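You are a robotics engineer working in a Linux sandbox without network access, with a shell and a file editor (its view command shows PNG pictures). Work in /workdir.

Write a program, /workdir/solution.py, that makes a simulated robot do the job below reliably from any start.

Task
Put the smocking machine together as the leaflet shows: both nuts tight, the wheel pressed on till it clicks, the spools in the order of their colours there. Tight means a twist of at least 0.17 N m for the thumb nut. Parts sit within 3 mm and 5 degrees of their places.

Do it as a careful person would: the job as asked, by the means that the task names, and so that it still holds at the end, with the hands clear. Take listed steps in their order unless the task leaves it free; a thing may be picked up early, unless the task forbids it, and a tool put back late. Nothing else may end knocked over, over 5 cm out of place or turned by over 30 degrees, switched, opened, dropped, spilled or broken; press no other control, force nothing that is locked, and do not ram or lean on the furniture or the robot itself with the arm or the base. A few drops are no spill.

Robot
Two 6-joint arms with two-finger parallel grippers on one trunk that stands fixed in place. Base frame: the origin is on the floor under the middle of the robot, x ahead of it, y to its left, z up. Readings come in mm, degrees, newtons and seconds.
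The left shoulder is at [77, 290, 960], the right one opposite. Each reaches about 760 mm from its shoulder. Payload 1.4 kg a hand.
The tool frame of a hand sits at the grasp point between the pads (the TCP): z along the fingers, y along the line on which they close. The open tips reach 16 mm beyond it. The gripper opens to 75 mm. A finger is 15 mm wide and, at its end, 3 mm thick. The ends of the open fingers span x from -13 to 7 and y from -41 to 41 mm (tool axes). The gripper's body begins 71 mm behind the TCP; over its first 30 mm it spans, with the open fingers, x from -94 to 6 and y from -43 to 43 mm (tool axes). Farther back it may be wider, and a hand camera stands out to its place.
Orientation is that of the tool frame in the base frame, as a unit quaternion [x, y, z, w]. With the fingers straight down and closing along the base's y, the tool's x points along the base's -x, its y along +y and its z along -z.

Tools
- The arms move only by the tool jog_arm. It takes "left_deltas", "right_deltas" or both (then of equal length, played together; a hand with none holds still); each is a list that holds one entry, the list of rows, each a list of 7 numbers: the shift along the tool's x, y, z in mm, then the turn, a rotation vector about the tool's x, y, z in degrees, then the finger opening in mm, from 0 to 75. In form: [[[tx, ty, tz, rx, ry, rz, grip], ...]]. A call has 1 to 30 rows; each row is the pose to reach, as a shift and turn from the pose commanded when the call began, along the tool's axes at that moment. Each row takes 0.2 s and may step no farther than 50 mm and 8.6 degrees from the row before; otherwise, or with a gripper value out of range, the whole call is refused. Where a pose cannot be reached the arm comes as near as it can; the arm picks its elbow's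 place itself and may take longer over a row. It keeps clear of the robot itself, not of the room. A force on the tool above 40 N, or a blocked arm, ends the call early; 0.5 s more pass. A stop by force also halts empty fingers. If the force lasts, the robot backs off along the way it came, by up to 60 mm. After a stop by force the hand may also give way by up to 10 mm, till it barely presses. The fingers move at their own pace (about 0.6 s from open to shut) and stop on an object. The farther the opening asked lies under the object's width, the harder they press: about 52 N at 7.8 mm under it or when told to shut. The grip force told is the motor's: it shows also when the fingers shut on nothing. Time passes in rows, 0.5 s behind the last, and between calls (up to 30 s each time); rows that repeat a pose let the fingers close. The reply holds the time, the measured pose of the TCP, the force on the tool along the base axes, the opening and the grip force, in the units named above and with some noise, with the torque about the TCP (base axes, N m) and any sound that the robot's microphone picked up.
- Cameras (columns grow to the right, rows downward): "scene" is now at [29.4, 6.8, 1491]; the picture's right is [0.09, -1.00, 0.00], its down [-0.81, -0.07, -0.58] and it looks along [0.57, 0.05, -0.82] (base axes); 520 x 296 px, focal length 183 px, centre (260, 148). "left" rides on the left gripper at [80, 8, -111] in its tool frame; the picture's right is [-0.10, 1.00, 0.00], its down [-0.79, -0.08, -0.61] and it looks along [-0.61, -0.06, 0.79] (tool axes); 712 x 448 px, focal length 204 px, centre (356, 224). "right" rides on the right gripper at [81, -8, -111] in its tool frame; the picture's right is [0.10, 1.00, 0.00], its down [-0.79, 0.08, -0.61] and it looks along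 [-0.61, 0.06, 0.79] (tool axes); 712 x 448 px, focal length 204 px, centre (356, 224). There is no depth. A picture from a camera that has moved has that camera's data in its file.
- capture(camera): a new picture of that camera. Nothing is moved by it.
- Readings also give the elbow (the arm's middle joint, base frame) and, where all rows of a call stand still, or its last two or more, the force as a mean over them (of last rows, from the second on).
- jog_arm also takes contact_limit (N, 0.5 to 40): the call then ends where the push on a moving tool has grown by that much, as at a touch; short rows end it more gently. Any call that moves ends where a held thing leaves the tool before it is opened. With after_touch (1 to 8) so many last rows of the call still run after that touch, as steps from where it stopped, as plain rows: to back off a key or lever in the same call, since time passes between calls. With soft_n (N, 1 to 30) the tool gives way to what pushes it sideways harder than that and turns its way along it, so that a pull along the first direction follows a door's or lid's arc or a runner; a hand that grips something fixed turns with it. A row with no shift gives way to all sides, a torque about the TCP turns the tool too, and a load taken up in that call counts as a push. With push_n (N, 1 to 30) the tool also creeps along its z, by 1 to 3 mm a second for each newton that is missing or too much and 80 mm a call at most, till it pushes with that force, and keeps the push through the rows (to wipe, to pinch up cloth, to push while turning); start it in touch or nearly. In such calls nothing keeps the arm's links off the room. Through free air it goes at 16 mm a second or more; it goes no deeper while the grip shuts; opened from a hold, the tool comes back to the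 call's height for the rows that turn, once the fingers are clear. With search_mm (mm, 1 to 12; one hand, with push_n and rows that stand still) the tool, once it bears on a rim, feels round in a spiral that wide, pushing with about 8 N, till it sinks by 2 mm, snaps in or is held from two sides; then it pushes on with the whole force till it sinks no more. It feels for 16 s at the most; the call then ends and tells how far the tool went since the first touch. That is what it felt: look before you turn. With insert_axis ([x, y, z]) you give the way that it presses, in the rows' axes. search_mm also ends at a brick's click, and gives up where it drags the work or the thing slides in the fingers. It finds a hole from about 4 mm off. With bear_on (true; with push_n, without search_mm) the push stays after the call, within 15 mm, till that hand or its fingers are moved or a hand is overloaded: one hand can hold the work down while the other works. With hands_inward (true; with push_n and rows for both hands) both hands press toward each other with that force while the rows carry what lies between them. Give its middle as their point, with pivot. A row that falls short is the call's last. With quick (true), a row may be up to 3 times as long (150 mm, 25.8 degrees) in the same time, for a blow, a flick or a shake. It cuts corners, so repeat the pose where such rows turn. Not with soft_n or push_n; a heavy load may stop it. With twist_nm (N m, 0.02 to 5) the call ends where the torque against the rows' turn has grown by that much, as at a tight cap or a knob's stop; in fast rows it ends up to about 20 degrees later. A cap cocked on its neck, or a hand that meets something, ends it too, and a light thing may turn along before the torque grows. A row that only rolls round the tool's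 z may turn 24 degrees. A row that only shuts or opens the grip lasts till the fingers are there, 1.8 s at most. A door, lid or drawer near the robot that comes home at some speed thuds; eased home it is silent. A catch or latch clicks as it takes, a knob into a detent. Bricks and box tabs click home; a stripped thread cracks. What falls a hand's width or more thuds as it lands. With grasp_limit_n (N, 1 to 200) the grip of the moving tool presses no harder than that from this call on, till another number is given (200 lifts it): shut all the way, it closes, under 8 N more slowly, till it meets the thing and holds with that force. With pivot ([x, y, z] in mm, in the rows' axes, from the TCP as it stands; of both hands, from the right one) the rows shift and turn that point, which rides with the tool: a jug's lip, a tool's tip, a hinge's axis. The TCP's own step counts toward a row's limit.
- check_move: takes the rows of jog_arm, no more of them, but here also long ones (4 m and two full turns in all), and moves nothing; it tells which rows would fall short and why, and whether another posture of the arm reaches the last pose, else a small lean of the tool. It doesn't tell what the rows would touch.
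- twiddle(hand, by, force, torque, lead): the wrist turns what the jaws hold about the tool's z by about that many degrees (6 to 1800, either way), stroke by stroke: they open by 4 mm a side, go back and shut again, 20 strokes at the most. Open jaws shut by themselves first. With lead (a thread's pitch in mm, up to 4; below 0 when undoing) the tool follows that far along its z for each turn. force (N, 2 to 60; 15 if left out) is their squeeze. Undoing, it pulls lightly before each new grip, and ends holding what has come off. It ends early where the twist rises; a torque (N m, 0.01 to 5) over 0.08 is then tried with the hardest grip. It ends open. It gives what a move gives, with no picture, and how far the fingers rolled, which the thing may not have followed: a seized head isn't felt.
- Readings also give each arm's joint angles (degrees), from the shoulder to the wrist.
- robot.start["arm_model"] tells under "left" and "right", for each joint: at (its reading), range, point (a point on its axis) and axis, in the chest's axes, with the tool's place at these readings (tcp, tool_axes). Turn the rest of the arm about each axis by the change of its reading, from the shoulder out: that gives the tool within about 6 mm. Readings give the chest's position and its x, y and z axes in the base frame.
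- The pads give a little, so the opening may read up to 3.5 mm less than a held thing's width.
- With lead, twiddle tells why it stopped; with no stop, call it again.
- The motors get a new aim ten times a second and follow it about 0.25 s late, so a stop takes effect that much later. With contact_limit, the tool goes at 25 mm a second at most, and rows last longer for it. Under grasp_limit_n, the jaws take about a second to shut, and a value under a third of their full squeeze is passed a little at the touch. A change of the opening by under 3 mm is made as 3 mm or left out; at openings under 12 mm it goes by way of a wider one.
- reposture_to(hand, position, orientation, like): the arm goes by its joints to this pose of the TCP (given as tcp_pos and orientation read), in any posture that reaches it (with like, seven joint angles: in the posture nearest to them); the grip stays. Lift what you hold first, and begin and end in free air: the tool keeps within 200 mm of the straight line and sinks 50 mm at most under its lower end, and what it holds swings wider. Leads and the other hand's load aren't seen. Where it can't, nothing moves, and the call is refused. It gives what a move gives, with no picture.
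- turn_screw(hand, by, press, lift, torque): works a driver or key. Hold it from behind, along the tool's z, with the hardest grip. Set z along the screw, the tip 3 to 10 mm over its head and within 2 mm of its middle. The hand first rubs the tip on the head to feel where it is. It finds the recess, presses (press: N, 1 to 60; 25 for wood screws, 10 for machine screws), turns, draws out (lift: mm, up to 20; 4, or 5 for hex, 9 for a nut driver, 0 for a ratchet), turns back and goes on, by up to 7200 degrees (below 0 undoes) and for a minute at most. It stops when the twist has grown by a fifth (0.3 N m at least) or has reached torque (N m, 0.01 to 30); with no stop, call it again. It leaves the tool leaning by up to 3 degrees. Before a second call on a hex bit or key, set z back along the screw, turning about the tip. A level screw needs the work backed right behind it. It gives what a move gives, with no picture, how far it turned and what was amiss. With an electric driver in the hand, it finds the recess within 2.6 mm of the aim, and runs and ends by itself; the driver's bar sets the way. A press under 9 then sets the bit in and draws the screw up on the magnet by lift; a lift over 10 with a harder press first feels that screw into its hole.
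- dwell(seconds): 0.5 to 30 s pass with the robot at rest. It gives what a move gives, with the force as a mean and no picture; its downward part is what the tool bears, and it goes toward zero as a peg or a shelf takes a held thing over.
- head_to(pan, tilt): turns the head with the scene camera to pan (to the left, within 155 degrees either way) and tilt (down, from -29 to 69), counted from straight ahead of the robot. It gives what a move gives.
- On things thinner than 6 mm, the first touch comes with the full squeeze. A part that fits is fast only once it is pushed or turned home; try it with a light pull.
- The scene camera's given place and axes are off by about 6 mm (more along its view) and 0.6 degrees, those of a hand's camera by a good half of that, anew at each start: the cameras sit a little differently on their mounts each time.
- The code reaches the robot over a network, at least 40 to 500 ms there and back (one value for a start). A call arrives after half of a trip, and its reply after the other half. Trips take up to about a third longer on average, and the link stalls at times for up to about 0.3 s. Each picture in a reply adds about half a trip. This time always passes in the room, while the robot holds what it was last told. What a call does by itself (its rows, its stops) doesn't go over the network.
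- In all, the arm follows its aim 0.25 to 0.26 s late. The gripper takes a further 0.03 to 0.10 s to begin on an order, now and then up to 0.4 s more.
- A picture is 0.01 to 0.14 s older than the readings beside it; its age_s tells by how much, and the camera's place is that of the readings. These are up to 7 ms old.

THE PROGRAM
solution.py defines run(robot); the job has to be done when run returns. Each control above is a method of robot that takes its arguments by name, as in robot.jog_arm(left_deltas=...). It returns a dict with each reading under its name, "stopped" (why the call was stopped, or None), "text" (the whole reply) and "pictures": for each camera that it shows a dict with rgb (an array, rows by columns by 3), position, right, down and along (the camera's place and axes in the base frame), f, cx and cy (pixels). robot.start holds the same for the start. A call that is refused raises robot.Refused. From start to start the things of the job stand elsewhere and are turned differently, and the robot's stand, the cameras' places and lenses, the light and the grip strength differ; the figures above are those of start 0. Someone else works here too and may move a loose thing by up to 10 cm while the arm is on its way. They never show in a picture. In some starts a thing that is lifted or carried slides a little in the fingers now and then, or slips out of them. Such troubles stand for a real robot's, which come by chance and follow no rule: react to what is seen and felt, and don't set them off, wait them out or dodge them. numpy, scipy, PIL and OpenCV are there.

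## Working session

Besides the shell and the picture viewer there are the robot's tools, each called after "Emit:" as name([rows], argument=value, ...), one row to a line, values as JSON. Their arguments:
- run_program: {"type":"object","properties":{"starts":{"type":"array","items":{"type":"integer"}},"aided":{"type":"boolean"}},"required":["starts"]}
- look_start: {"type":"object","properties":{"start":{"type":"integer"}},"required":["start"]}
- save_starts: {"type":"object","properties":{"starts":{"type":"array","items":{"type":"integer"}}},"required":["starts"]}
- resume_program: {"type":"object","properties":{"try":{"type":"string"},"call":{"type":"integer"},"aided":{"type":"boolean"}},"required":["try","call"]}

Start 0 reads:
clock: 0.0
left_tcp_pos: [309.9, 124.1, 1006.4]
left_orientation: [0.004, 1.0, -0.005, 0.002]
left_force: [-0.6, -0.1, 0.5]
left_moment: [0.01, 0.0, -0.02]
left_gripper_width: 75.0
left_grip_force: 0.0
left_joint angles: [30.8, 15.6, 0.0, 80.8, 83.3, 89.6, 30.3]
left_elbow: [137.9, 253.0, 1214.0]
right_tcp_pos: [257.7, -459.7, 1020.9]
right_orientation: [0.005, 1.0, -0.002, -0.002]
right_force: [0.2, -0.3, -1.1]
right_moment: [0.01, 0.0, -0.01]
right_gripper_width: 75.0
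right_grip_force: 0.1
right_joint angles: [-33.4, 4.5, 0.0, 90.6, 84.9, 90.3, -32.8]
right_elbow: [94.0, -322.0, 1223.1]
chest position: [0.0, -0.2, 960.0]
chest axes: [[1.0, -0.0002, 0.0], [0.0002, 1.0, 0.0], [0.0, 0.0, 1.0]]
head pan, tilt: [5.2, 54.8]
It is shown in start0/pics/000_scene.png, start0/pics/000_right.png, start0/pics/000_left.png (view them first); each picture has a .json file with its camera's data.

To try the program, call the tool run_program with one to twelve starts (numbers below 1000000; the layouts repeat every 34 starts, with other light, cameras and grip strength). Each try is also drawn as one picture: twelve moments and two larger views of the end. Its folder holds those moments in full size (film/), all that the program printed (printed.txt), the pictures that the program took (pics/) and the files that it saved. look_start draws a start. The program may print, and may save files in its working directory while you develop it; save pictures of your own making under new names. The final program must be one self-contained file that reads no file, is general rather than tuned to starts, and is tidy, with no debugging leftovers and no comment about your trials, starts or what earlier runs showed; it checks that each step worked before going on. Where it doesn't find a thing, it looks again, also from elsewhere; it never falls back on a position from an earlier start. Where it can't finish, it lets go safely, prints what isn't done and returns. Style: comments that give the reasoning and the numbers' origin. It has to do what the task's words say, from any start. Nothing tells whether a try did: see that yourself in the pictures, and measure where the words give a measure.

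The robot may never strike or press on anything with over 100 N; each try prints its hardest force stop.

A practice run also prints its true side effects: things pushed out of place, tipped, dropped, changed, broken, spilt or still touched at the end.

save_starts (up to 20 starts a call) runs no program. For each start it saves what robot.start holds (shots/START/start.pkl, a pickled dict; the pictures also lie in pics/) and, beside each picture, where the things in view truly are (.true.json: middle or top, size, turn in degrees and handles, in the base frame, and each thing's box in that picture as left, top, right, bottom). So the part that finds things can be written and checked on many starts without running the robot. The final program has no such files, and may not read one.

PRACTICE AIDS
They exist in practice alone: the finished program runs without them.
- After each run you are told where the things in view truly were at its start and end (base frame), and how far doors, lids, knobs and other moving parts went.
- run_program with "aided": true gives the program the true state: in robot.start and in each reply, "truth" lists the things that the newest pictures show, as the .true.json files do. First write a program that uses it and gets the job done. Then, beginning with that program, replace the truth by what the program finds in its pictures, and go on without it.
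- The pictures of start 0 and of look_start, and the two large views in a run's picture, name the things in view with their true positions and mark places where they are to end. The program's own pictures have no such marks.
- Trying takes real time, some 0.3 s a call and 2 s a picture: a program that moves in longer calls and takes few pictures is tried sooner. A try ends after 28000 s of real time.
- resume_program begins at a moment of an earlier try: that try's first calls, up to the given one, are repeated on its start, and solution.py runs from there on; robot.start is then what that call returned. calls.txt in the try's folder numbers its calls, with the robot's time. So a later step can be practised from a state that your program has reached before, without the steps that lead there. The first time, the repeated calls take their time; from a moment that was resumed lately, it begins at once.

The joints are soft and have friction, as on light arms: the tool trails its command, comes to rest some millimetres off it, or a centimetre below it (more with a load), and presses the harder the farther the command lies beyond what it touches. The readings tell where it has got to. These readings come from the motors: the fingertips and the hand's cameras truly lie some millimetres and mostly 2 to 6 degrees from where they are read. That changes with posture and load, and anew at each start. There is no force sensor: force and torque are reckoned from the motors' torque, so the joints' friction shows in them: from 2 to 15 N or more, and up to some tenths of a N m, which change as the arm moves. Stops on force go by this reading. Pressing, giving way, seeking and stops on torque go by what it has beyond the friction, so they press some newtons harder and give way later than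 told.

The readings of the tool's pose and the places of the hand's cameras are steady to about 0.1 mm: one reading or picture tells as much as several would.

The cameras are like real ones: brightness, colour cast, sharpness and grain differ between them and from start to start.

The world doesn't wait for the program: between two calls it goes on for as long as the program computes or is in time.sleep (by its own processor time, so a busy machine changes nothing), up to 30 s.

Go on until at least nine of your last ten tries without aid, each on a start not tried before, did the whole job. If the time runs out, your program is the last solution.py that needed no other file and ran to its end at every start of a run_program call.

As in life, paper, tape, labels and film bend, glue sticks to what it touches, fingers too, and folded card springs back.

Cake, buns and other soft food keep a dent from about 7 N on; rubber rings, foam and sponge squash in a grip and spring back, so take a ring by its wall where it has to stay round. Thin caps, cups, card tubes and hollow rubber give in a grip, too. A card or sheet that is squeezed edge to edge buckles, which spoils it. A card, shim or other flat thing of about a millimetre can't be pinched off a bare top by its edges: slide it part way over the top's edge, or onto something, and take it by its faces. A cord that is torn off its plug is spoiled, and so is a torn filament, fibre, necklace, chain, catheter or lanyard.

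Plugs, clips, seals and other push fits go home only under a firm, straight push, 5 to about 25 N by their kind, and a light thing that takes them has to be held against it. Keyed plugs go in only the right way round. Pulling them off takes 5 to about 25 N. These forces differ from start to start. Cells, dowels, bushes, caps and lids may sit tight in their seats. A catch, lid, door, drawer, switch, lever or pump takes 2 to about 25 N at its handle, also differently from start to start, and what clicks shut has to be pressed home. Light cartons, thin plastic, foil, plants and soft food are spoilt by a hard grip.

```bash
cd /workdir; ls -laR . | head -50; cat start0/pics/*.json; nproc; free -g; python3 -V
```

```text
.:
total 16
drwxr-xr-x  4 agent agent 4096 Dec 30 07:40 .
drwxr-xr-x 22 root  root  4096 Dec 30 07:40 ..
drwxr-xr-x  2 agent agent 4096 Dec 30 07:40 pics
drwxr-xr-x  3 agent agent 4096 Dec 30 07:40 start0

./pics:
total 8
drwxr-xr-x 2 agent agent 4096 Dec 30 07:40 .
drwxr-xr-x 4 agent agent 4096 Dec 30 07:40 ..

./start0:
total 12
drwxr-xr-x 3 agent agent 4096 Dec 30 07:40 .
drwxr-xr-x 4 agent agent 4096 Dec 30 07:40 ..
drwxr-xr-x 2 agent agent 4096 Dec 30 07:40 pics

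./start0/pics:
total 1124
drwxr-xr-x 2 agent agent   4096 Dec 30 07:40 .
drwxr-xr-x 3 agent agent   4096 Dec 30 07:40 ..
-rw-r--r-- 1 agent agent    198 Jan  1  1970 000_left.json
-rw-r--r-- 1 agent agent 474817 Jan  1  1970 000_left.png
-rw-r--r-- 1 agent agent    193 Jan  1  1970 000_right.json
-rw-r--r-- 1 agent agent 430911 Jan  1  1970 000_right.png
-rw-r--r-- 1 agent agent    193 Jan  1  1970 000_scene.json
-rw-r--r-- 1 agent agent 220192 Jan  1  1970 000_scene.png
{"position": [228.4, 133.4, 1116.1], "right": [0.1058, 0.9943, -0.0086], "down": [0.7851, -0.0782, 0.6143], "along": [0.6102, -0.0718, -0.7889], "f": 203.8, "cx": 356.0, "cy": 224.0, "age_s": 0.116}{"position": [178.2, -467.7, 1131.8], "right": [-0.0879, 0.9962, -0.0024], "down": [0.79, 0.0713, 0.609], "along": [0.6068, 0.0516, -0.7932], "f": 203.8, "cx": 356.0, "cy": 224.0, "age_s": 0.1}{"position": [29.4, 6.8, 1491.0], "right": [0.0908, -0.9959, 0.0], "down": [-0.8142, -0.0742, -0.5758], "along": [0.5734, 0.0523, -0.8176], "f": 182.6, "cx": 260.0, "cy": 148.0, "age_s": 0.098}2
               total        used        free      shared  buff/cache   available
Mem:               3           0           3           0           0           3
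Swap:              0           0           0
Python 3.13.15
```

View /workdir/start0/pics/000_scene.png

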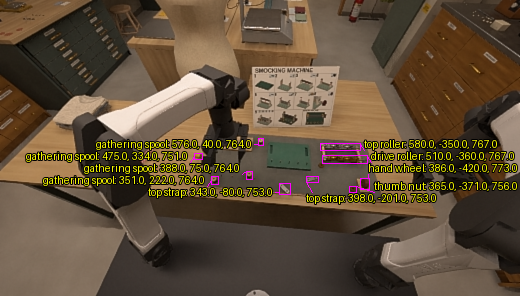

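View /workdir/start0/pics/000_right.png

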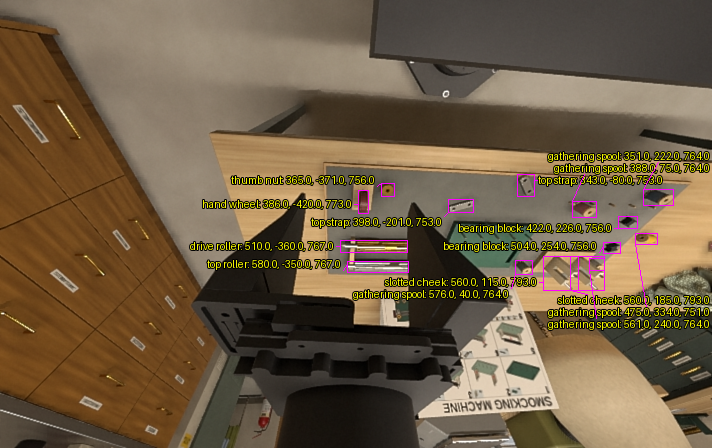

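View /workdir/start0/pics/000_left.png

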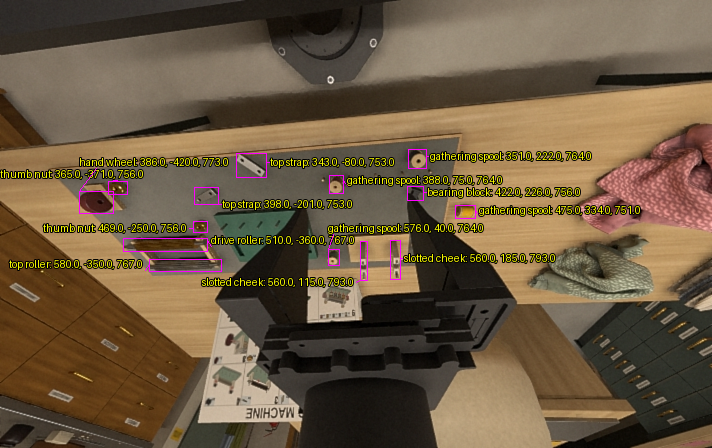

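Emit:
save_starts(starts=[0,1,2,3,4,5,6,7,8,9,10,11,12,13,14,15,16])

```text
shots/0: start.pkl, pics/000_scene.true.json, pics/000_right.true.json, pics/000_left.true.json
shots/1: start.pkl, pics/000_scene.true.json, pics/000_right.true.json, pics/000_left.true.json
shots/2: start.pkl, pics/000_scene.true.json, pics/000_right.true.json, pics/000_left.true.json
shots/3: start.pkl, pics/000_scene.true.json, pics/000_right.true.json, pics/000_left.true.json
shots/4: start.pkl, pics/000_scene.true.json, pics/000_right.true.json, pics/000_left.true.json
shots/5: start.pkl, pics/000_scene.true.json, pics/000_right.true.json, pics/000_left.true.json
shots/6: start.pkl, pics/000_scene.true.json, pics/000_right.true.json, pics/000_left.true.json
shots/7: start.pkl, pics/000_scene.true.json, pics/000_right.true.json, pics/000_left.true.json
shots/8: start.pkl, pics/000_scene.true.json, pics/000_right.true.json, pics/000_left.true.json
shots/9: start.pkl, pics/000_scene.true.json, pics/000_right.true.json, pics/000_left.true.json
shots/10: start.pkl, pics/000_scene.true.json, pics/000_right.true.json, pics/000_left.true.json
shots/11: start.pkl, pics/000_scene.true.json, pics/000_right.true.json, pics/000_left.true.json
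shots/12: start.pkl, pics/000_scene.true.json, pics/000_right.true.json, pics/000_left.true.json
shots/13: start.pkl, pics/000_scene.true.json, pics/000_right.true.json, pics/000_left.true.json
shots/14: start.pkl, pics/000_scene.true.json, pics/000_right.true.json, pics/000_left.true.json
shots/15: start.pkl, pics/000_scene.true.json, pics/000_right.true.json, pics/000_left.true.json
shots/16: start.pkl, pics/000_scene.true.json, pics/000_right.true.json, pics/000_left.true.json
```

Emit:
look_start(start=1)

```text
clock: 0.0
left_tcp_pos: [334.2, 213.7, 968.2]
left_orientation: [0.005, 1.0, 0.002, 0.004]
left_force: [-1.4, 0.3, -0.3]
left_moment: [0.0, -0.04, 0.02]
left_gripper_width: 74.9
left_grip_force: 0.1
left_joint angles: [15.4, 12.2, 0.0, 93.7, 73.7, 90.3, 14.8]
left_elbow: [133.0, 280.2, 1217.9]
right_tcp_pos: [267.3, -59.5, 968.2]
right_orientation: [-0.004, 1.0, 0.002, 0.003]
right_force: [-1.8, -0.9, 0.0]
right_moment: [0.03, -0.02, 0.02]
right_gripper_width: 74.9
right_grip_force: 0.2
right_joint angles: [43.8, 16.4, 0.0, 88.4, 74.8, 90.0, 43.3]
right_elbow: [128.0, -234.9, 1213.0]
chest position: [-0.0, 0.1, 959.9]
chest axes: [[1.0, -0.0002, 0.0], [0.0002, 1.0, 0.0], [0.0, 0.0, 1.0]]
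head pan, tilt: [1.1, 62.5]
pictures: runs/002_start1/pics/000_scene.png, runs/002_start1/pics/000_right.png, runs/002_start1/pics/000_left.png
```

```bash
cd /workdir; ls -R shots/0; python3 -c "
import pickle,json
d=pickle.load(open('shots/0/start.pkl','rb'))
for k,v in d.items():
    if k=='pictures':
        for c,p in v.items(): print(c,{a:(b.shape if a=='rgb' else b) for a,b in p.items()})
    else: print(k,':',v)
"; for c in scene left right; do echo $c; cat shots/0/pics/000_$c.true.json; echo; done
```

```text
shots/0:
pics
start.pkl

shots/0/pics:
000_left.json
000_left.png
000_left.true.json
000_right.json
000_right.png
000_right.true.json
000_scene.json
000_scene.png
000_scene.true.json
stopped : None
text : clock: 0.0
left_tcp_pos: [309.9, 124.1, 1006.4]
left_orientation: [0.004, 1.0, -0.005, 0.002]
left_force: [-0.6, -0.1, 0.5]
left_moment: [0.01, 0.0, -0.02]
left_gripper_width: 75.0
left_grip_force: 0.0
left_joint angles: [30.8, 15.6, 0.0, 80.8, 83.3, 89.6, 30.3]
left_elbow: [137.9, 253.0, 1214.0]
right_tcp_pos: [257.7, -459.7, 1020.9]
right_orientation: [0.005, 1.0, -0.002, -0.002]
right_force: [0.2, -0.3, -1.1]
right_moment: [0.01, 0.0, -0.01]
right_gripper_width: 75.0
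right_grip_force: 0.1
right_joint angles: [-33.4, 4.5, 0.0, 90.6, 84.9, 90.3, -32.8]
right_elbow: [94.0, -322.0, 1223.1]
chest position: [0.0, -0.2, 960.0]
chest axes: [[1.0, -0.0002, 0.0], [0.0002, 1.0, 0.0], [0.0, 0.0, 1.0]]
head pan, tilt: [5.2, 54.8]
clock : 0.0
left_tcp_pos : [309.9, 124.1, 1006.4]
left_orientation : [0.004, 1.0, -0.005, 0.002]
left_force : [-0.6, -0.1, 0.5]
left_moment : [0.01, 0.0, -0.02]
left_gripper_width : 75.0
left_grip_force : 0.0
left_joint angles : [30.8, 15.6, 0.0, 80.8, 83.3, 89.6, 30.3]
left_elbow : [137.9, 253.0, 1214.0]
right_tcp_pos : [257.7, -459.7, 1020.9]
right_orientation : [0.005, 1.0, -0.002, -0.002]
right_force : [0.2, -0.3, -1.1]
right_moment : [0.01, 0.0, -0.01]
right_gripper_width : 75.0
right_grip_force : 0.1
right_joint angles : [-33.4, 4.5, 0.0, 90.6, 84.9, 90.3, -32.8]
right_elbow : [94.0, -322.0, 1223.1]
chest position : [0.0, -0.2, 960.0]
chest axes : [[1.0, -0.0002, 0.0], [0.0002, 1.0, 0.0], [0.0, 0.0, 1.0]]
head pan, tilt : [5.2, 54.8]
scene {'position': array([  29.4,    6.8, 1491. ]), 'right': array([ 0.0908, -0.9959,  0.    ]), 'down': array([-0.8142, -0.0742, -0.5758]), 'along': array([ 0.5734,  0.0523, -0.8176]), 'f': 182.6, 'cx': 260.0, 'cy': 148.0, 'age_s': 0.098, 'rgb': (296, 520, 3)}
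right {'position': array([ 178.2, -467.7, 1131.8]), 'right': array([-0.0879,  0.9962, -0.0024]), 'down': array([0.79  , 0.0713, 0.609 ]), 'along': array([ 0.6068,  0.0516, -0.7932]), 'f': 203.8, 'cx': 356.0, 'cy': 224.0, 'age_s': 0.1, 'rgb': (448, 712, 3)}
left {'position': array([ 228.4,  133.4, 1116.1]), 'right': array([ 0.1058,  0.9943, -0.0086]), 'down': array([ 0.7851, -0.0782,  0.6143]), 'along': array([ 0.6102, -0.0718, -0.7889]), 'f': 203.8, 'cx': 356.0, 'cy': 224.0, 'age_s': 0.116, 'rgb': (448, 712, 3)}
arm_model : {'left': {'at': [30.75, 15.57, 0.0, 80.75, 83.26, 89.61, 30.27], 'range': [[-148.0, 173.0], [-88.0, 118.0], [0.0, 0.0], [2.0, 175.0], [-88.0, 88.0], [2.0, 178.0], [-118.0, 118.0]], 'point': [[60.0, 300.0, -40.9], [77.2, 289.8, 0.0], [77.2, 289.8, 0.0], [138.1, 253.5, 254.3], [353.0, 125.6, 287.0], [387.4, 105.2, 213.2], [353.6, 125.0, 177.7]], 'axis': [[0.0, 0.0, -1.0], [0.5114, 0.8594, 0.0], [0.0, 0.0, 0.0], [0.5114, 0.8594, 0.0], [0.5114, 0.8594, 0.0], [0.8593, -0.5114, 0.0073], [-0.0027, 0.0096, 1.0]], 'slides': [False, False, False, False, False, False, False], 'tcp': [309.9, 124.1, 46.5], 'tool_axes': [[-1.0, 0.0085, -0.0028], [0.0085, 0.9999, -0.0096], [0.0027, -0.0096, -1.0]]}, 'right': {'at': [-33.36, 4.53, 0.0, 90.6, 84.89, 90.28, -32.8], 'range': [[-148.0, 173.0], [-88.0, 118.0], [0.0, 0.0], [2.0, 175.0], [-88.0, 88.0], [2.0, 178.0], [-118.0, 118.0]], 'point': [[60.0, -300.0, -40.9], [76.7, -311.0, 0.0], [76.7, -311.0, 0.0], [94.1, -322.4, 263.2], [302.4, -459.6, 301.0], [335.4, -481.3, 227.0], [302.3, -459.7, 191.7]], 'axis': [[0.0, 0.0, 1.0], [0.5499, 0.8352, 0.0], [0.0, 0.0, 0.0], [0.5499, 0.8352, 0.0], [0.5499, 0.8352, 0.0], [-0.8352, 0.5499, 0.0004], [-0.003, -0.0038, -1.0]], 'slides': [False, False, False, False, False, False, False],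 'tcp': [257.9, -459.8, 60.9], 'tool_axes': [[-0.9999, 0.0099, 0.003], [0.0099, 0.9999, -0.0038], [-0.003, -0.0038, -1.0]]}}
scene
{"time_s": 0.0, "things": [{"name": "slotted cheek", "centre": [560.0, 185.0, 793.0], "size": [12.0, 50.0, 85.0], "yaw": -90.0, "tilt": 0, "foot_top_z": [751.0, 836.0]}, {"name": "bearing block", "centre": [504.0, 254.0, 756.0], "size": [19.0, 22.0, 14.0], "yaw": 25.0, "tilt": 0, "foot_top_z": [749.0, 763.0]}, {"name": "top strap", "centre": [343.0, -80.0, 753.0], "size": [15.0, 50.0, 9.0], "yaw": 135.0, "tilt": 0, "foot_top_z": [749.0, 758.0], "box": [279, 183, 290, 194]}, {"name": "slotted cheek", "centre": [560.0, 115.0, 793.0], "size": [12.0, 50.0, 85.0], "yaw": -90.0, "tilt": 0, "foot_top_z": [751.0, 836.0]}, {"name": "bearing block", "centre": [422.0, 226.0, 756.0], "size": [19.0, 22.0, 14.0], "yaw": 157.0, "tilt": 0, "foot_top_z": [749.0, 763.0]}, {"name": "top strap", "centre": [398.0, -201.0, 753.0], "size": [15.0, 50.0, 9.0], "yaw": -159.0, "tilt": 0, "foot_top_z": [749.0, 758.0], "box": [306, 176, 318, 182]}, {"name": "drive roller", "centre": [510.0, -360.0, 767.0], "size": [25.0, 25.0, 207.0], "yaw": 180.0, "tilt": 90, "foot_top_z": [754.0, 780.0], "box": [322, 155, 367, 163]}, {"name": "top roller", "centre": [580.0, -350.0, 767.0], "size": [25.0, 25.0, 188.0], "yaw": 180.0, "tilt": 90, "foot_top_z": [754.0, 780.0], "box": [320, 143, 360, 150]}, {"name": "gathering spool", "centre": [388.0, 75.0, 764.0], "size": [24.0, 23.0, 30.0], "yaw": -25.0, "tilt": 0, "foot_top_z": [749.0, 779.0], "box": [246, 171, 252, 179]}, {"name": "gathering spool", "centre": [475.0, 334.0, 751.0], "size": [24.0, 23.0, 30.0], "yaw": -8.0, "tilt": 90, "foot_top_z": [736.0, 766.0], "box": [194, 153, 202, 159]}, {"name": "gathering spool", "centre": [576.0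, 40.0, 764.0], "size": [24.0, 23.0, 30.0], "yaw": 97.0, "tilt": 0, "foot_top_z": [749.0, 779.0], "box": [258, 138, 263, 145]}, {"name": "gathering spool", "centre": [351.0, 222.0, 764.0], "size": [24.0, 23.0, 30.0], "yaw": 149.0, "tilt": 0, "foot_top_z": [749.0, 779.0], "box": [211, 176, 218, 184]}, {"name": "gathering spool", "centre": [561.0, 240.0, 764.0], "size": [24.0, 23.0, 30.0], "yaw": -17.0, "tilt": 0, "foot_top_z": [749.0, 779.0]}, {"name": "thumb nut", "centre": [469.0, -250.0, 756.0], "size": [25.0, 24.0, 14.0], "yaw": -95.0, "tilt": 0, "foot_top_z": [749.0, 763.0]}, {"name": "thumb nut", "centre": [365.0, -371.0, 756.0], "size": [25.0, 24.0, 14.0], "yaw": -153.0, "tilt": 0, "foot_top_z": [749.0, 763.0], "box": [349, 186, 356, 192]}, {"name": "hand wheel", "centre": [386.0, -420.0, 773.0], "size": [44.0, 44.0, 16.0], "yaw": 180.0, "tilt": 90, "foot_top_z": [749.0, 796.0], "box": [360, 178, 369, 189]}]}
left
{"time_s": 0.0, "things": [{"name": "slotted cheek", "centre": [560.0, 185.0, 793.0], "size": [12.0, 50.0, 85.0], "yaw": -90.0, "tilt": 0, "foot_top_z": [751.0, 836.0], "box": [390, 240, 400, 279]}, {"name": "bearing block", "centre": [504.0, 254.0, 756.0], "size": [19.0, 22.0, 14.0], "yaw": 25.0, "tilt": 0, "foot_top_z": [749.0, 763.0]}, {"name": "top strap", "centre": [343.0, -80.0, 753.0], "size": [15.0, 50.0, 9.0], "yaw": 135.0, "tilt": 0, "foot_top_z": [749.0, 758.0], "box": [236, 153, 266, 177]}, {"name": "slotted cheek", "centre": [560.0, 115.0, 793.0], "size": [12.0, 50.0, 85.0], "yaw": -90.0, "tilt": 0, "foot_top_z": [751.0, 836.0], "box": [360, 241, 367, 280]}, {"name": "bearing block", "centre": [422.0, 226.0, 756.0], "size": [19.0, 22.0, 14.0], "yaw": 157.0, "tilt": 0, "foot_top_z": [749.0, 763.0], "box": [407, 186, 423, 200]}, {"name": "top strap",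 "centre": [398.0, -201.0, 753.0], "size": [15.0, 50.0, 9.0], "yaw": -159.0, "tilt": 0, "foot_top_z": [749.0, 758.0], "box": [194, 187, 218, 204]}, {"name": "drive roller", "centre": [510.0, -360.0, 767.0], "size": [25.0, 25.0, 207.0], "yaw": 180.0, "tilt": 90, "foot_top_z": [754.0, 780.0], "box": [123, 238, 207, 251]}, {"name": "top roller", "centre": [580.0, -350.0, 767.0], "size": [25.0, 25.0, 188.0], "yaw": 180.0, "tilt": 90, "foot_top_z": [754.0, 780.0], "box": [149, 259, 221, 271]}, {"name": "gathering spool", "centre": [388.0, 75.0, 764.0], "size": [24.0, 23.0, 30.0], "yaw": -25.0, "tilt": 0, "foot_top_z": [749.0, 779.0], "box": [329, 175, 343, 193]}, {"name": "gathering spool", "centre": [475.0, 334.0, 751.0], "size": [24.0, 23.0, 30.0], "yaw": -8.0, "tilt": 90, "foot_top_z": [736.0, 766.0], "box": [455, 205, 475, 218]}, {"name": "gathering spool", "centre": [576.0, 40.0, 764.0], "size": [24.0, 23.0, 30.0], "yaw": 97.0, "tilt": 0, "foot_top_z": [749.0, 779.0], "box": [328, 249, 339, 265]}, {"name": "gathering spool", "centre": [351.0, 222.0, 764.0], "size": [24.0, 23.0, 30.0], "yaw": 149.0, "tilt": 0, "foot_top_z": [749.0, 779.0], "box": [408, 149, 426, 168]}, {"name": "gathering spool", "centre": [561.0, 240.0, 764.0], "size": [24.0, 23.0, 30.0], "yaw": -17.0, "tilt": 0, "foot_top_z": [749.0, 779.0]}, {"name": "thumb nut", "centre": [469.0, -250.0, 756.0], "size": [25.0, 24.0, 14.0], "yaw": -95.0, "tilt": 0, "foot_top_z": [749.0, 763.0], "box": [193, 221, 207, 232]}, {"name": "thumb nut", "centre": [365.0, -371.0, 756.0], "size": [25.0, 24.0, 14.0], "yaw": -153.0, "tilt": 0, "foot_top_z": [749.0, 763.0], "box": [108, 181, 127, 194]}, {"name": "hand wheel", "centre": [386.0, -420.0, 773.0], "size": [44.0, 44.0, 16.0], "yaw": 180.0, "tilt": 90, "foot_top_z": [749.0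, 796.0], "box": [79, 191, 113, 213]}]}
right
{"time_s": 0.0, "things": [{"name": "slotted cheek", "centre": [560.0, 185.0, 793.0], "size": [12.0, 50.0, 85.0], "yaw": -90.0, "tilt": 0, "foot_top_z": [751.0, 836.0], "box": [570, 256, 604, 290]}, {"name": "bearing block", "centre": [504.0, 254.0, 756.0], "size": [19.0, 22.0, 14.0], "yaw": 25.0, "tilt": 0, "foot_top_z": [749.0, 763.0], "box": [603, 242, 620, 253]}, {"name": "top strap", "centre": [343.0, -80.0, 753.0], "size": [15.0, 50.0, 9.0], "yaw": 135.0, "tilt": 0, "foot_top_z": [749.0, 758.0], "box": [517, 174, 534, 196]}, {"name": "slotted cheek", "centre": [560.0, 115.0, 793.0], "size": [12.0, 50.0, 85.0], "yaw": -90.0, "tilt": 0, "foot_top_z": [751.0, 836.0], "box": [543, 256, 578, 290]}, {"name": "bearing block", "centre": [422.0, 226.0, 756.0], "size": [19.0, 22.0, 14.0], "yaw": 157.0, "tilt": 0, "foot_top_z": [749.0, 763.0], "box": [618, 216, 637, 228]}, {"name": "top strap", "centre": [398.0, -201.0, 753.0], "size": [15.0, 50.0, 9.0], "yaw": -159.0, "tilt": 0, "foot_top_z": [749.0, 758.0], "box": [448, 199, 473, 212]}, {"name": "drive roller", "centre": [510.0, -360.0, 767.0], "size": [25.0, 25.0, 207.0], "yaw": 180.0, "tilt": 90, "foot_top_z": [754.0, 780.0], "box": [340, 240, 407, 252]}, {"name": "top roller", "centre": [580.0, -350.0, 767.0], "size": [25.0, 25.0, 188.0], "yaw": 180.0, "tilt": 90, "foot_top_z": [754.0, 780.0], "box": [347, 261, 408, 272]}, {"name": "gathering spool", "centre": [388.0, 75.0, 764.0], "size": [24.0, 23.0, 30.0], "yaw": -25.0, "tilt": 0, "foot_top_z": [749.0, 779.0], "box": [572, 201, 596, 217]}, {"name": "gathering spool", "centre": [475.0, 334.0, 751.0], "size": [24.0, 23.0, 30.0], "yaw": -8.0, "tilt": 90, "foot_top_z": [736.0, 766.0], "box": [635, 233, 657, 244]}, {"name": "gathering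 spool", "centre": [576.0, 40.0, 764.0], "size": [24.0, 23.0, 30.0], "yaw": 97.0, "tilt": 0, "foot_top_z": [749.0, 779.0], "box": [515, 260, 532, 274]}, {"name": "gathering spool", "centre": [351.0, 222.0, 764.0], "size": [24.0, 23.0, 30.0], "yaw": 149.0, "tilt": 0, "foot_top_z": [749.0, 779.0], "box": [643, 189, 673, 205]}, {"name": "gathering spool", "centre": [561.0, 240.0, 764.0], "size": [24.0, 23.0, 30.0], "yaw": -17.0, "tilt": 0, "foot_top_z": [749.0, 779.0], "box": [589, 258, 604, 270]}, {"name": "thumb nut", "centre": [469.0, -250.0, 756.0], "size": [25.0, 24.0, 14.0], "yaw": -95.0, "tilt": 0, "foot_top_z": [749.0, 763.0]}, {"name": "thumb nut", "centre": [365.0, -371.0, 756.0], "size": [25.0, 24.0, 14.0], "yaw": -153.0, "tilt": 0, "foot_top_z": [749.0, 763.0], "box": [381, 183, 394, 196]}, {"name": "hand wheel", "centre": [386.0, -420.0, 773.0], "size": [44.0, 44.0, 16.0], "yaw": 180.0, "tilt": 90, "foot_top_z": [749.0, 796.0], "box": [358, 190, 368, 213]}]}
```

View /workdir/runs/002_start1/pics/000_scene.png

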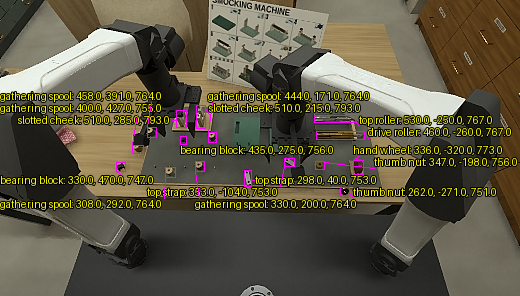

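View /workdir/runs/002_start1/pics/000_left.png

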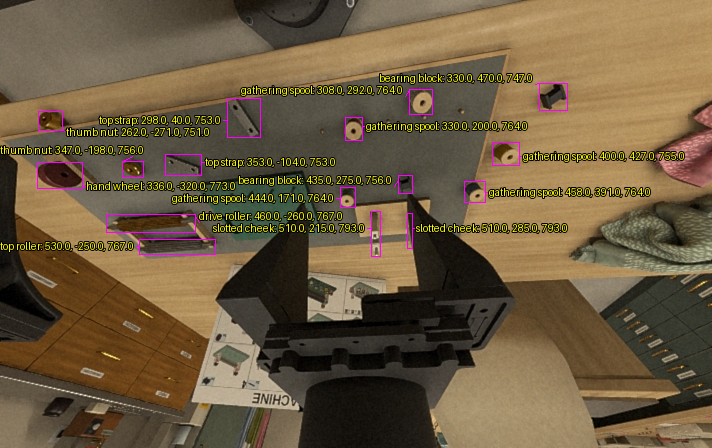

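Emit:
save_starts(starts=[17,18,19,20,21,22,23,24,25,26,27,28,29,30,31,32,33])

```text
shots/17: start.pkl, pics/000_scene.true.json, pics/000_right.true.json, pics/000_left.true.json
shots/18: start.pkl, pics/000_scene.true.json, pics/000_right.true.json, pics/000_left.true.json
shots/19: start.pkl, pics/000_scene.true.json, pics/000_right.true.json, pics/000_left.true.json
shots/20: start.pkl, pics/000_scene.true.json, pics/000_right.true.json, pics/000_left.true.json
shots/21: start.pkl, pics/000_scene.true.json, pics/000_right.true.json, pics/000_left.true.json
shots/22: start.pkl, pics/000_scene.true.json, pics/000_right.true.json, pics/000_left.true.json
shots/23: start.pkl, pics/000_scene.true.json, pics/000_right.true.json, pics/000_left.true.json
shots/24: start.pkl, pics/000_scene.true.json, pics/000_right.true.json, pics/000_left.true.json
shots/25: start.pkl, pics/000_scene.true.json, pics/000_right.true.json, pics/000_left.true.json
shots/26: start.pkl, pics/000_scene.true.json, pics/000_right.true.json, pics/000_left.true.json
shots/27: start.pkl, pics/000_scene.true.json, pics/000_right.true.json, pics/000_left.true.json
shots/28: start.pkl, pics/000_scene.true.json, pics/000_right.true.json, pics/000_left.true.json
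shots/29: start.pkl, pics/000_scene.true.json, pics/000_right.true.json, pics/000_left.true.json
shots/30: start.pkl, pics/000_scene.true.json, pics/000_right.true.json, pics/000_left.true.json
shots/31: start.pkl, pics/000_scene.true.json, pics/000_right.true.json, pics/000_left.true.json
shots/32: start.pkl, pics/000_scene.true.json, pics/000_right.true.json, pics/000_left.true.json
shots/33: start.pkl, pics/000_scene.true.json, pics/000_right.true.json, pics/000_left.true.json
```

```bash
cd /workdir; cat > tab.py <<'E'
import json,sys,pickle
for s in range(34):
    try:
        T={}
        for c in ('scene','left','right'):
            for t in json.load(open(f'shots/{s}/pics/000_{c}.true.json'))['things']:
                T[(t['name'],tuple(t['centre']))]=t
    except Exception as e: continue
    print('==',s,len(T))
    out={}
    for (n,c),t in T.items():
        out.setdefault(n,[]).append('(%d,%d,%d y%d%s)'%(*c,t['yaw'],' T%d'%t['tilt'] if t['tilt'] and 'roller' not in n and 'wheel' not in n else ''))
    print('; '.join(n.split()[-1][:5]+' '+''.join(v) for n,v in out.items()))
E
python3 tab.py
```

```text
== 0 16
cheek (560,185,793 y-90)(560,115,793 y-90); block (504,254,756 y25)(422,226,756 y157); strap (343,-80,753 y135)(398,-201,753 y-159); rolle (510,-360,767 y180); rolle (580,-350,767 y180); spool (388,75,764 y-25)(475,334,751 y-8 T90)(576,40,764 y97)(351,222,764 y149)(561,240,764 y-17); nut (469,-250,756 y-95)(365,-371,756 y-153); wheel (386,-420,773 y180)
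== 1 16
cheek (510,285,793 y-90)(510,215,793 y-90); block (435,275,756 y103)(330,470,747 y126); strap (298,40,753 y103)(353,-104,753 y147); rolle (460,-260,767 y180); rolle (530,-250,767 y180); spool (330,200,764 y-90)(400,427,755 y174)(444,171,764 y173)(458,391,764 y-108)(308,292,764 y-147); nut (347,-198,756 y102)(262,-271,751 y63 T45); wheel (336,-320,773 y180)
== 2 16
cheek (610,285,793 y-90)(610,215,793 y-90); block (545,328,756 y47)(448,389,756 y112); strap (376,326,753 y-58)(631,131,753 y110); rolle (560,-260,767 y180); rolle (630,-250,767 y180); spool (475,135,764 y88)(472,248,764 y-20)(558,129,764 y-116)(533,376,764 y95)(491,362,764 y-61); nut (447,-118,756 y-69)(390,-392,756 y-175); wheel (436,-320,773 y180)
== 3 16
cheek (560,235,793 y-90)(560,165,793 y-90); block (483,358,752 y-178 T35)(358,384,747 y-150); strap (342,-46,753 y104)(465,86,753 y-54); rolle (510,-310,767 y180); rolle (580,-300,767 y180); spool (404,-143,764 y65)(501,223,764 y179)(528,101,764 y-129)(436,252,764 y-113)(379,266,764 y8); nut (447,-247,756 y12)(344,-176,756 y-150); wheel (386,-370,773 y180)
== 4 16
cheek (560,185,793 y-90)(560,115,793 y-90); block (357,290,756 y-54)(365,247,756 y163); strap (330,158,753 y-13)(451,41,753 y-73); rolle (510,-360,767 y180); rolle (580,-350,767 y180); spool (377,36,764 y-20)(490,331,751 y-1 T90)(587,64,764 y154)(489,202,764 y-89)(380,150,764 y-90); nut (401,-237,756 y-176)(625,-343,756 y66); wheel (386,-420,773 y180)
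== 5 16
cheek (460,285,793 y-90)(460,215,793 y-90); block (391,482,747 y-169)(382,428,747 y-91); strap (228,280,753 y115)(392,151,753 y19); rolle (410,-260,767 y180); rolle (480,-250,767 y180); spool (487,130,764 y111)(324,288,764 y104)(334,142,764 y-57)(357,350,764 y-79)(443,357,764 y107); nut (357,-157,756 y102)(221,-21,756 y-161); wheel (286,-320,773 y180)
== 6 16
cheek (510,235,793 y-90)(510,165,793 y-90); block (515,372,747 y74)(486,320,756 y2); strap (311,-11,753 y151)(410,110,753 y-90); rolle (460,-310,767 y180); rolle (530,-300,767 y180); spool (330,150,764 y-90)(362,303,764 y-113)(475,108,764 y123)(376,378,751 y-175 T90)(364,406,755 y-111); nut (355,-114,756 y168)(292,-71,756 y113); wheel (336,-370,773 y180)
== 7 16
cheek (510,185,793 y-90)(510,115,793 y-90); block (389,179,756 y-164)(510,270,756 y30); strap (255,134,744 y-17)(373,61,753 y-20); rolle (460,-360,767 y180); rolle (530,-350,767 y180); spool (510,34,764 y101)(384,280,764 y41)(330,50,764 y-90)(306,203,764 y-90)(410,222,764 y-76); nut (360,-255,756 y-135)(313,-181,756 y-173); wheel (336,-420,773 y180)
== 8 16
cheek (510,335,793 y-90)(510,265,793 y-90); block (439,366,756 y2)(366,342,756 y149); strap (299,105,753 y-146)(350,-8,753 y-76); rolle (460,-210,767 y180); rolle (530,-200,767 y180); spool (521,185,764 y-35)(450,418,764 y-69)(330,200,764 y-90)(304,336,764 y-63)(389,443,764 y-116); nut (358,-92,756 y-81)(262,-296,751 y117 T45); wheel (336,-270,773 y180)
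== 9 16
cheek (510,285,793 y-90)(510,215,793 y-90); block (494,389,756 y-121)(376,450,747 y-41); strap (248,354,744 y180)(437,198,753 y-25); rolle (460,-260,767 y180); rolle (530,-250,767 y180); spool (334,174,764 y83)(445,274,764 y145)(539,128,764 y-87)(402,350,764 y-64)(307,303,764 y141); nut (321,-58,756 y-61)(300,-230,756 y-94); wheel (336,-320,773 y180)
== 10 16
cheek (460,235,793 y-90)(460,165,793 y-90); block (441,360,751 y-80 T35)(386,208,756 y76); strap (191,-7,744 y-10)(371,-210,753 y169); rolle (410,-310,767 y180); rolle (480,-300,767 y180); spool (404,118,764 y-129)(375,377,755 y92)(285,-108,764 y-7)(270,345,764 y-2)(324,431,755 y-43); nut (318,-253,756 y5)(234,-115,756 y36); wheel (287,-370,773 y180)
== 11 16
cheek (510,285,793 y-90)(510,215,793 y-90); block (422,475,747 y132)(369,295,756 y151); strap (295,-33,753 y97)(466,143,753 y-13); rolle (460,-260,767 y180); rolle (530,-250,767 y180); spool (447,207,764 y149)(347,421,751 y-2 T90)(376,208,764 y2)(411,366,764 y-41)(310,271,764 y77); nut (332,-72,756 y18)(277,-140,756 y-29); wheel (336,-320,773 y180)
== 12 16
cheek (560,235,793 y-90)(560,165,793 y-90); block (525,390,747 y-2)(563,286,756 y-16); strap (303,124,747 y171 T90)(442,132,753 y88); rolle (510,-310,767 y180); rolle (580,-300,767 y180); spool (475,91,764 y132)(491,321,764 y50)(582,107,764 y19)(406,446,755 y-17)(497,274,764 y-173); nut (398,-180,756 y28)(638,-309,756 y57); wheel (386,-370,773 y180)
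== 13 16
cheek (510,235,793 y-90)(510,165,793 y-90); block (500,333,756 y-40)(403,361,747 y-94); strap (258,313,751 y-103 T14)(399,139,753 y31); rolle (460,-310,767 y180); rolle (530,-300,767 y180); spool (437,87,764 y-164)(399,223,764 y128)(503,99,764 y104)(427,287,764 y110)(441,346,764 y42); nut (417,-238,756 y110)(319,-150,756 y129); wheel (337,-370,773 y180)
== 14 16
cheek (560,235,793 y-90)(560,165,793 y-90); block (438,384,747 y-137)(486,292,756 y-76); strap (348,-113,753 y-99)(564,95,753 y-20); rolle (510,-310,767 y180); rolle (580,-300,767 y180); spool (419,145,764 y140)(422,338,764 y-126)(466,155,764 y-156)(414,254,764 y93)(519,405,755 y150); nut (448,-187,756 y-159)(343,1,756 y171); wheel (387,-370,773 y180)
== 15 16
cheek (560,235,793 y-90)(560,165,793 y-90); block (540,345,756 y33)(373,286,756 y-125); strap (351,-56,753 y-28)(430,136,753 y86); rolle (510,-310,767 y180); rolle (580,-300,767 y180); spool (532,78,764 y101)(567,284,764 y108)(458,89,764 y-128)(493,365,755 y-123)(453,285,764 y27); nut (446,-195,756 y-66)(670,-280,747 y-128 T180); wheel (386,-370,773 y180)
== 16 16
cheek (460,285,793 y-90)(460,215,793 y-90); block (426,355,756 y123)(301,251,756 y156); strap (240,327,753 y38)(360,160,753 y-90); rolle (410,-260,767 y180); rolle (480,-250,767 y180); spool (280,200,764 y-90)(398,477,755 y59)(280,150,764 y-90)(337,481,755 y-145)(364,326,764 y-93); nut (331,-168,756 y-169)(360,-369,756 y31); wheel (286,-320,773 y180)
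== 17 16
cheek (460,335,793 y-90)(460,265,793 y-90); block (318,442,756 y-176)(326,342,756 y100); strap (527,403,753 y56)(361,248,753 y-135); rolle (410,-210,767 y180); rolle (480,-200,767 y180); spool (445,214,764 y23)(453,421,764 y100)(390,194,764 y175)(392,507,755 y-110)(253,416,764 y167); nut (337,-151,756 y-50)(197,154,747 y-53); wheel (286,-270,773 y180)
== 18 16
cheek (510,185,793 y-90)(510,115,793 y-90); block (501,243,756 y-100)(460,309,751 y-36 T34); strap (286,30,753 y-139)(430,108,753 y-45); rolle (460,-360,767 y180); rolle (530,-350,767 y180); spool (347,48,764 y85)(379,229,764 y103)(489,60,764 y-69)(370,182,764 y115)(412,283,764 y57); nut (351,-211,756 y96)(323,-513,752 y-4 T90); wheel (336,-420,773 y180)
== 19 16
cheek (510,135,793 y-90)(510,65,793 y-90); block (376,164,756 y-6)(433,214,756 y-114); strap (288,162,753 y-37)(446,16,753 y-15); rolle (460,-410,767 y180); rolle (530,-400,767 y180); spool (515,-7,764 y110)(354,248,764 y-139)(344,-230,764 y25)(478,186,764 y-164)(434,132,764 y146); nut (344,-290,756 y151)(345,-563,752 y-1 T90); wheel (336,-470,773 y180)
== 20 16
cheek (610,285,793 y-90)(610,215,793 y-90); block (431,393,756 y-137)(547,334,756 y-104); strap (417,-70,753 y20)(544,206,753 y121); rolle (560,-260,767 y180); rolle (630,-250,767 y180); spool (455,163,764 y145)(535,397,764 y120)(602,133,764 y81)(438,328,764 y143)(550,268,764 y140); nut (472,-135,756 y-62)(477,-233,756 y-172); wheel (437,-320,773 y180)
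== 21 16
cheek (610,135,793 y-90)(610,65,793 y-90); block (472,200,756 y50)(401,216,756 y18); strap (351,100,747 y11 T90)(525,-12,753 y-6); rolle (560,-410,767 y180); rolle (630,-400,767 y180); spool (620,14,764 y96)(553,292,755 y32)(430,0,764 y-90)(580,210,764 y-110)(542,341,755 y-122); nut (506,-359,756 y-169)(512,-563,752 y-177 T90); wheel (436,-470,773 y180)
== 22 16
cheek (510,285,793 y-90)(510,215,793 y-90); block (322,391,756 y163)(406,465,747 y-120); strap (315,126,753 y-3)(330,-77,753 y-8); rolle (460,-260,767 y180); rolle (530,-250,767 y180); spool (330,200,764 y-90)(515,383,764 y-25)(456,150,764 y117)(419,391,764 y15)(518,333,764 y66); nut (381,-189,756 y58)(289,-61,756 y-172); wheel (336,-320,773 y180)
== 23 16
cheek (610,285,793 y-90)(610,215,793 y-90); block (548,353,756 y64)(473,288,756 y-110); strap (375,387,753 y105)(504,173,753 y-91); rolle (560,-260,767 y180); rolle (630,-250,767 y180); spool (587,146,764 y-40)(492,331,764 y128)(449,162,764 y21)(458,424,751 y179 T90)(505,422,751 y0 T90); nut (506,-194,756 y151)(407,-381,756 y-20); wheel (436,-320,773 y180)
== 24 16
cheek (560,335,793 y-90)(560,265,793 y-90); block (436,545,747 y152)(413,344,756 y139); strap (483,197,753 y36); rolle (510,-210,767 y180); rolle (580,-200,767 y180); spool (578,193,764 y133)(430,430,764 y140)(409,244,764 y104)(522,530,755 y-123)(530,437,764 y-179); nut (377,-64,756 y127)(324,-243,756 y119); wheel (386,-270,773 y180); board (480,50,753 y-90)
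== 25 16
cheek (610,285,793 y-90)(610,215,793 y-90); block (423,326,756 y167)(523,463,747 y-160); strap (660,331,753 y-2)(586,161,753 y58); rolle (560,-260,767 y180); rolle (630,-250,767 y180); spool (430,200,764 y-90)(485,392,764 y-93)(488,170,764 y174)(444,475,755 y-41)(466,273,764 y52); nut (424,-121,756 y12)(701,-313,752 y-94 T90); wheel (436,-320,773 y180)
== 26 16
cheek (460,285,793 y-90)(460,215,793 y-90); block (408,413,751 y153 T34)(409,472,747 y-162); strap (203,230,747 y-177 T90)(483,131,753 y-108); rolle (410,-260,767 y180); rolle (480,-250,767 y180); spool (296,156,764 y-36)(262,399,764 y-145)(360,178,764 y-134)(316,251,764 y-6)(325,385,764 y27); nut (276,-93,756 y94)(257,-9,756 y-159); wheel (286,-320,773 y180)
== 27 16
cheek (560,235,793 y-90)(560,165,793 y-90); block (570,288,756 y-125)(437,220,756 y-157); strap (333,140,753 y151)(511,99,753 y65); rolle (510,-310,767 y180); rolle (580,-300,767 y180); spool (429,151,764 y-3)(483,210,764 y12)(380,100,764 y-90)(439,298,764 y156)(392,374,755 y75); nut (409,-132,756 y85)(438,-280,756 y111); wheel (386,-370,773 y180)
== 28 16
cheek (560,185,793 y-90)(560,115,793 y-90); block (388,253,756 y-51)(394,297,756 y-133); strap (523,47,753 y180); rolle (510,-360,767 y180); rolle (580,-350,767 y180); spool (380,100,764 y-90)(547,233,764 y138)(380,50,764 y-90)(567,329,755 y-5)(484,156,764 y-48); nut (413,-181,756 y106)(297,-88,747 y111); wheel (386,-420,773 y180); board (480,-100,753 y-90)
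== 29 16
cheek (460,235,793 y-90)(460,165,793 y-90); block (314,243,756 y-53)(398,301,756 y10); strap (522,285,753 y134)(485,94,753 y168); rolle (410,-310,767 y180); rolle (480,-300,767 y180); spool (397,126,764 y-43)(257,302,764 y0)(307,113,764 y15)(268,389,755 y2)(350,283,764 y-178); nut (289,-249,756 y-136)(266,-40,756 y-105); wheel (286,-370,773 y180)
== 30 16
cheek (510,285,793 y-90)(510,215,793 y-90); block (467,366,756 y-66)(505,383,756 y-89); strap (254,-19,747 y-11 T90)(480,143,753 y41); rolle (460,-260,767 y180); rolle (530,-250,767 y180); spool (330,200,764 y-90)(327,398,764 y144)(402,150,764 y-91)(386,294,764 y-78)(404,432,755 y151); nut (323,-189,756 y99)(257,44,747 y-33); wheel (337,-320,773 y180)
== 31 16
cheek (460,235,793 y-90)(460,165,793 y-90); block (254,343,756 y24)(391,435,747 y-63); strap (249,-75,753 y-88)(460,98,753 y-42); rolle (410,-310,767 y180); rolle (480,-300,767 y180); spool (328,129,764 y94)(406,372,751 y-178 T90)(368,151,764 y-68)(309,318,764 y-139)(402,226,764 y5); nut (284,-246,756 y0)(230,-268,756 y-72); wheel (286,-370,773 y180)
== 32 16
cheek (610,285,793 y-90)(610,215,793 y-90); block (616,339,756 y53)(475,373,756 y139); strap (382,415,750 y154 T13)(572,146,753 y-69); rolle (560,-260,767 y180); rolle (630,-250,767 y180); spool (443,208,764 y-40)(464,480,755 y39)(460,139,764 y-180)(586,418,755 y176)(552,295,764 y-39); nut (514,-208,756 y-29)(497,-374,756 y-81); wheel (437,-320,773 y180)
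== 33 16
cheek (510,135,793 y-90)(510,65,793 y-90); block (340,309,747 y151)(513,184,756 y157); strap (292,-241,753 y-101)(379,46,753 y17); rolle (460,-410,767 y180); rolle (530,-400,767 y180); spool (514,-2,764 y85)(366,224,764 y-146)(407,-286,764 y-168)(425,318,755 y-18)(307,98,764 y-3); nut (331,-353,756 y-96)(303,-530,756 y29); wheel (336,-470,773 y180)
```

```bash
cd /workdir; cat shots/24/pics/000_scene.true.json | python3 -c "
import json,sys
for t in json.load(sys.stdin)['things']: print(t)"; python3 -c "
import numpy,scipy,cv2,PIL; print(numpy.__version__,scipy.__version__,cv2.__version__,PIL.__version__)"; pip list 2>/dev/null; which gcc g++ cc; lscpu | head -20
python3 -c "
import cv2
im=cv2.imread('shots/0/pics/000_scene.png'); cv2.imwrite('/tmp/a.png',cv2.resize(im,None,fx=3,fy=3,interpolation=cv2.INTER_CUBIC))
im=cv2.imread('shots/0/pics/000_left.png'); cv2.imwrite('/tmp/b.png',cv2.resize(im[::-1,::-1],None,fx=2,fy=2,interpolation=cv2.INTER_CUBIC))
"
```

```text
{'name': 'slotted cheek', 'centre': [560.0, 335.0, 793.0], 'size': [12.0, 50.0, 85.0], 'yaw': -90.0, 'tilt': 0, 'foot_top_z': [751.0, 836.0]}
{'name': 'bearing block', 'centre': [436.0, 545.0, 747.0], 'size': [19.0, 22.0, 14.0], 'yaw': 152.0, 'tilt': 0, 'foot_top_z': [740.0, 754.0]}
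{'name': 'slotted cheek', 'centre': [560.0, 265.0, 793.0], 'size': [12.0, 50.0, 85.0], 'yaw': -90.0, 'tilt': 0, 'foot_top_z': [751.0, 836.0], 'box': [219, 98, 227, 119]}
{'name': 'bearing block', 'centre': [413.0, 344.0, 756.0], 'size': [19.0, 22.0, 14.0], 'yaw': 139.0, 'tilt': 0, 'foot_top_z': [749.0, 763.0]}
{'name': 'top strap', 'centre': [483.0, 197.0, 753.0], 'size': [15.0, 50.0, 9.0], 'yaw': 36.0, 'tilt': 0, 'foot_top_z': [749.0, 758.0], 'box': [229, 129, 243, 137]}
{'name': 'drive roller', 'centre': [510.0, -210.0, 767.0], 'size': [25.0, 25.0, 207.0], 'yaw': 180.0, 'tilt': 90, 'foot_top_z': [754.0, 780.0], 'box': [320, 136, 361, 148]}
{'name': 'top roller', 'centre': [580.0, -200.0, 767.0], 'size': [25.0, 25.0, 188.0], 'yaw': 180.0, 'tilt': 90, 'foot_top_z': [754.0, 780.0]}
{'name': 'gathering spool', 'centre': [578.0, 193.0, 764.0], 'size': [24.0, 23.0, 30.0], 'yaw': 133.0, 'tilt': 0, 'foot_top_z': [749.0, 779.0], 'box': [239, 108, 246, 117]}
{'name': 'gathering spool', 'centre': [430.0, 430.0, 764.0], 'size': [24.0, 23.0, 30.0], 'yaw': 140.0, 'tilt': 0, 'foot_top_z': [749.0, 779.0]}
{'name': 'gathering spool', 'centre': [409.0, 244.0, 764.0], 'size': [24.0, 23.0, 30.0], 'yaw': 104.0, 'tilt': 0, 'foot_top_z': [749.0, 779.0], 'box': [215, 141, 223, 151]}
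{'name': 'gathering spool', 'centre': [522.0, 530.0, 755.0], 'size': [24.0, 23.0, 30.0], 'yaw': -123.0, 'tilt': 0, 'foot_top_z': [740.0, 770.0]}
{'name': 'gathering spool', 'centre': [530.0, 437.0, 764.0], 'size': [24.0, 23.0, 30.0], 'yaw': -179.0, 'tilt': 0, 'foot_top_z': [749.0, 779.0]}
{'name': 'thumb nut', 'centre': [377.0, -64.0, 756.0], 'size': [25.0, 24.0, 14.0], 'yaw': 127.0, 'tilt': 0, 'foot_top_z': [749.0, 763.0]}
{'name': 'thumb nut', 'centre': [324.0, -243.0, 756.0], 'size': [25.0, 24.0, 14.0], 'yaw': 119.0, 'tilt': 0, 'foot_top_z': [749.0, 763.0], 'box': [348, 188, 357, 196]}
{'name': 'hand wheel', 'centre': [386.0, -270.0, 773.0], 'size': [44.0, 44.0, 16.0], 'yaw': 180.0, 'tilt': 90, 'foot_top_z': [749.0, 796.0], 'box': [358, 168, 367, 181]}
{'name': 'smocking parts board', 'centre': [480.0, 50.0, 753.0], 'size': [800.0, 320.0, 27.0], 'yaw': -90.0, 'tilt': 0, 'foot_top_z': [740.0, 767.0], 'box': [159, 97, 384, 200]}
2.3.5 1.16.1 4.12.0 12.3.0which: no gcc in (/usr/local/sbin:/usr/local/bin:/usr/sbin:/usr/bin:/sbin:/bin)
which: no g++ in (/usr/local/sbin:/usr/local/bin:/usr/sbin:/usr/bin:/sbin:/bin)
which: no cc in (/usr/local/sbin:/usr/local/bin:/usr/sbin:/usr/bin:/sbin:/bin)
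bash: lscpu: command not found
```

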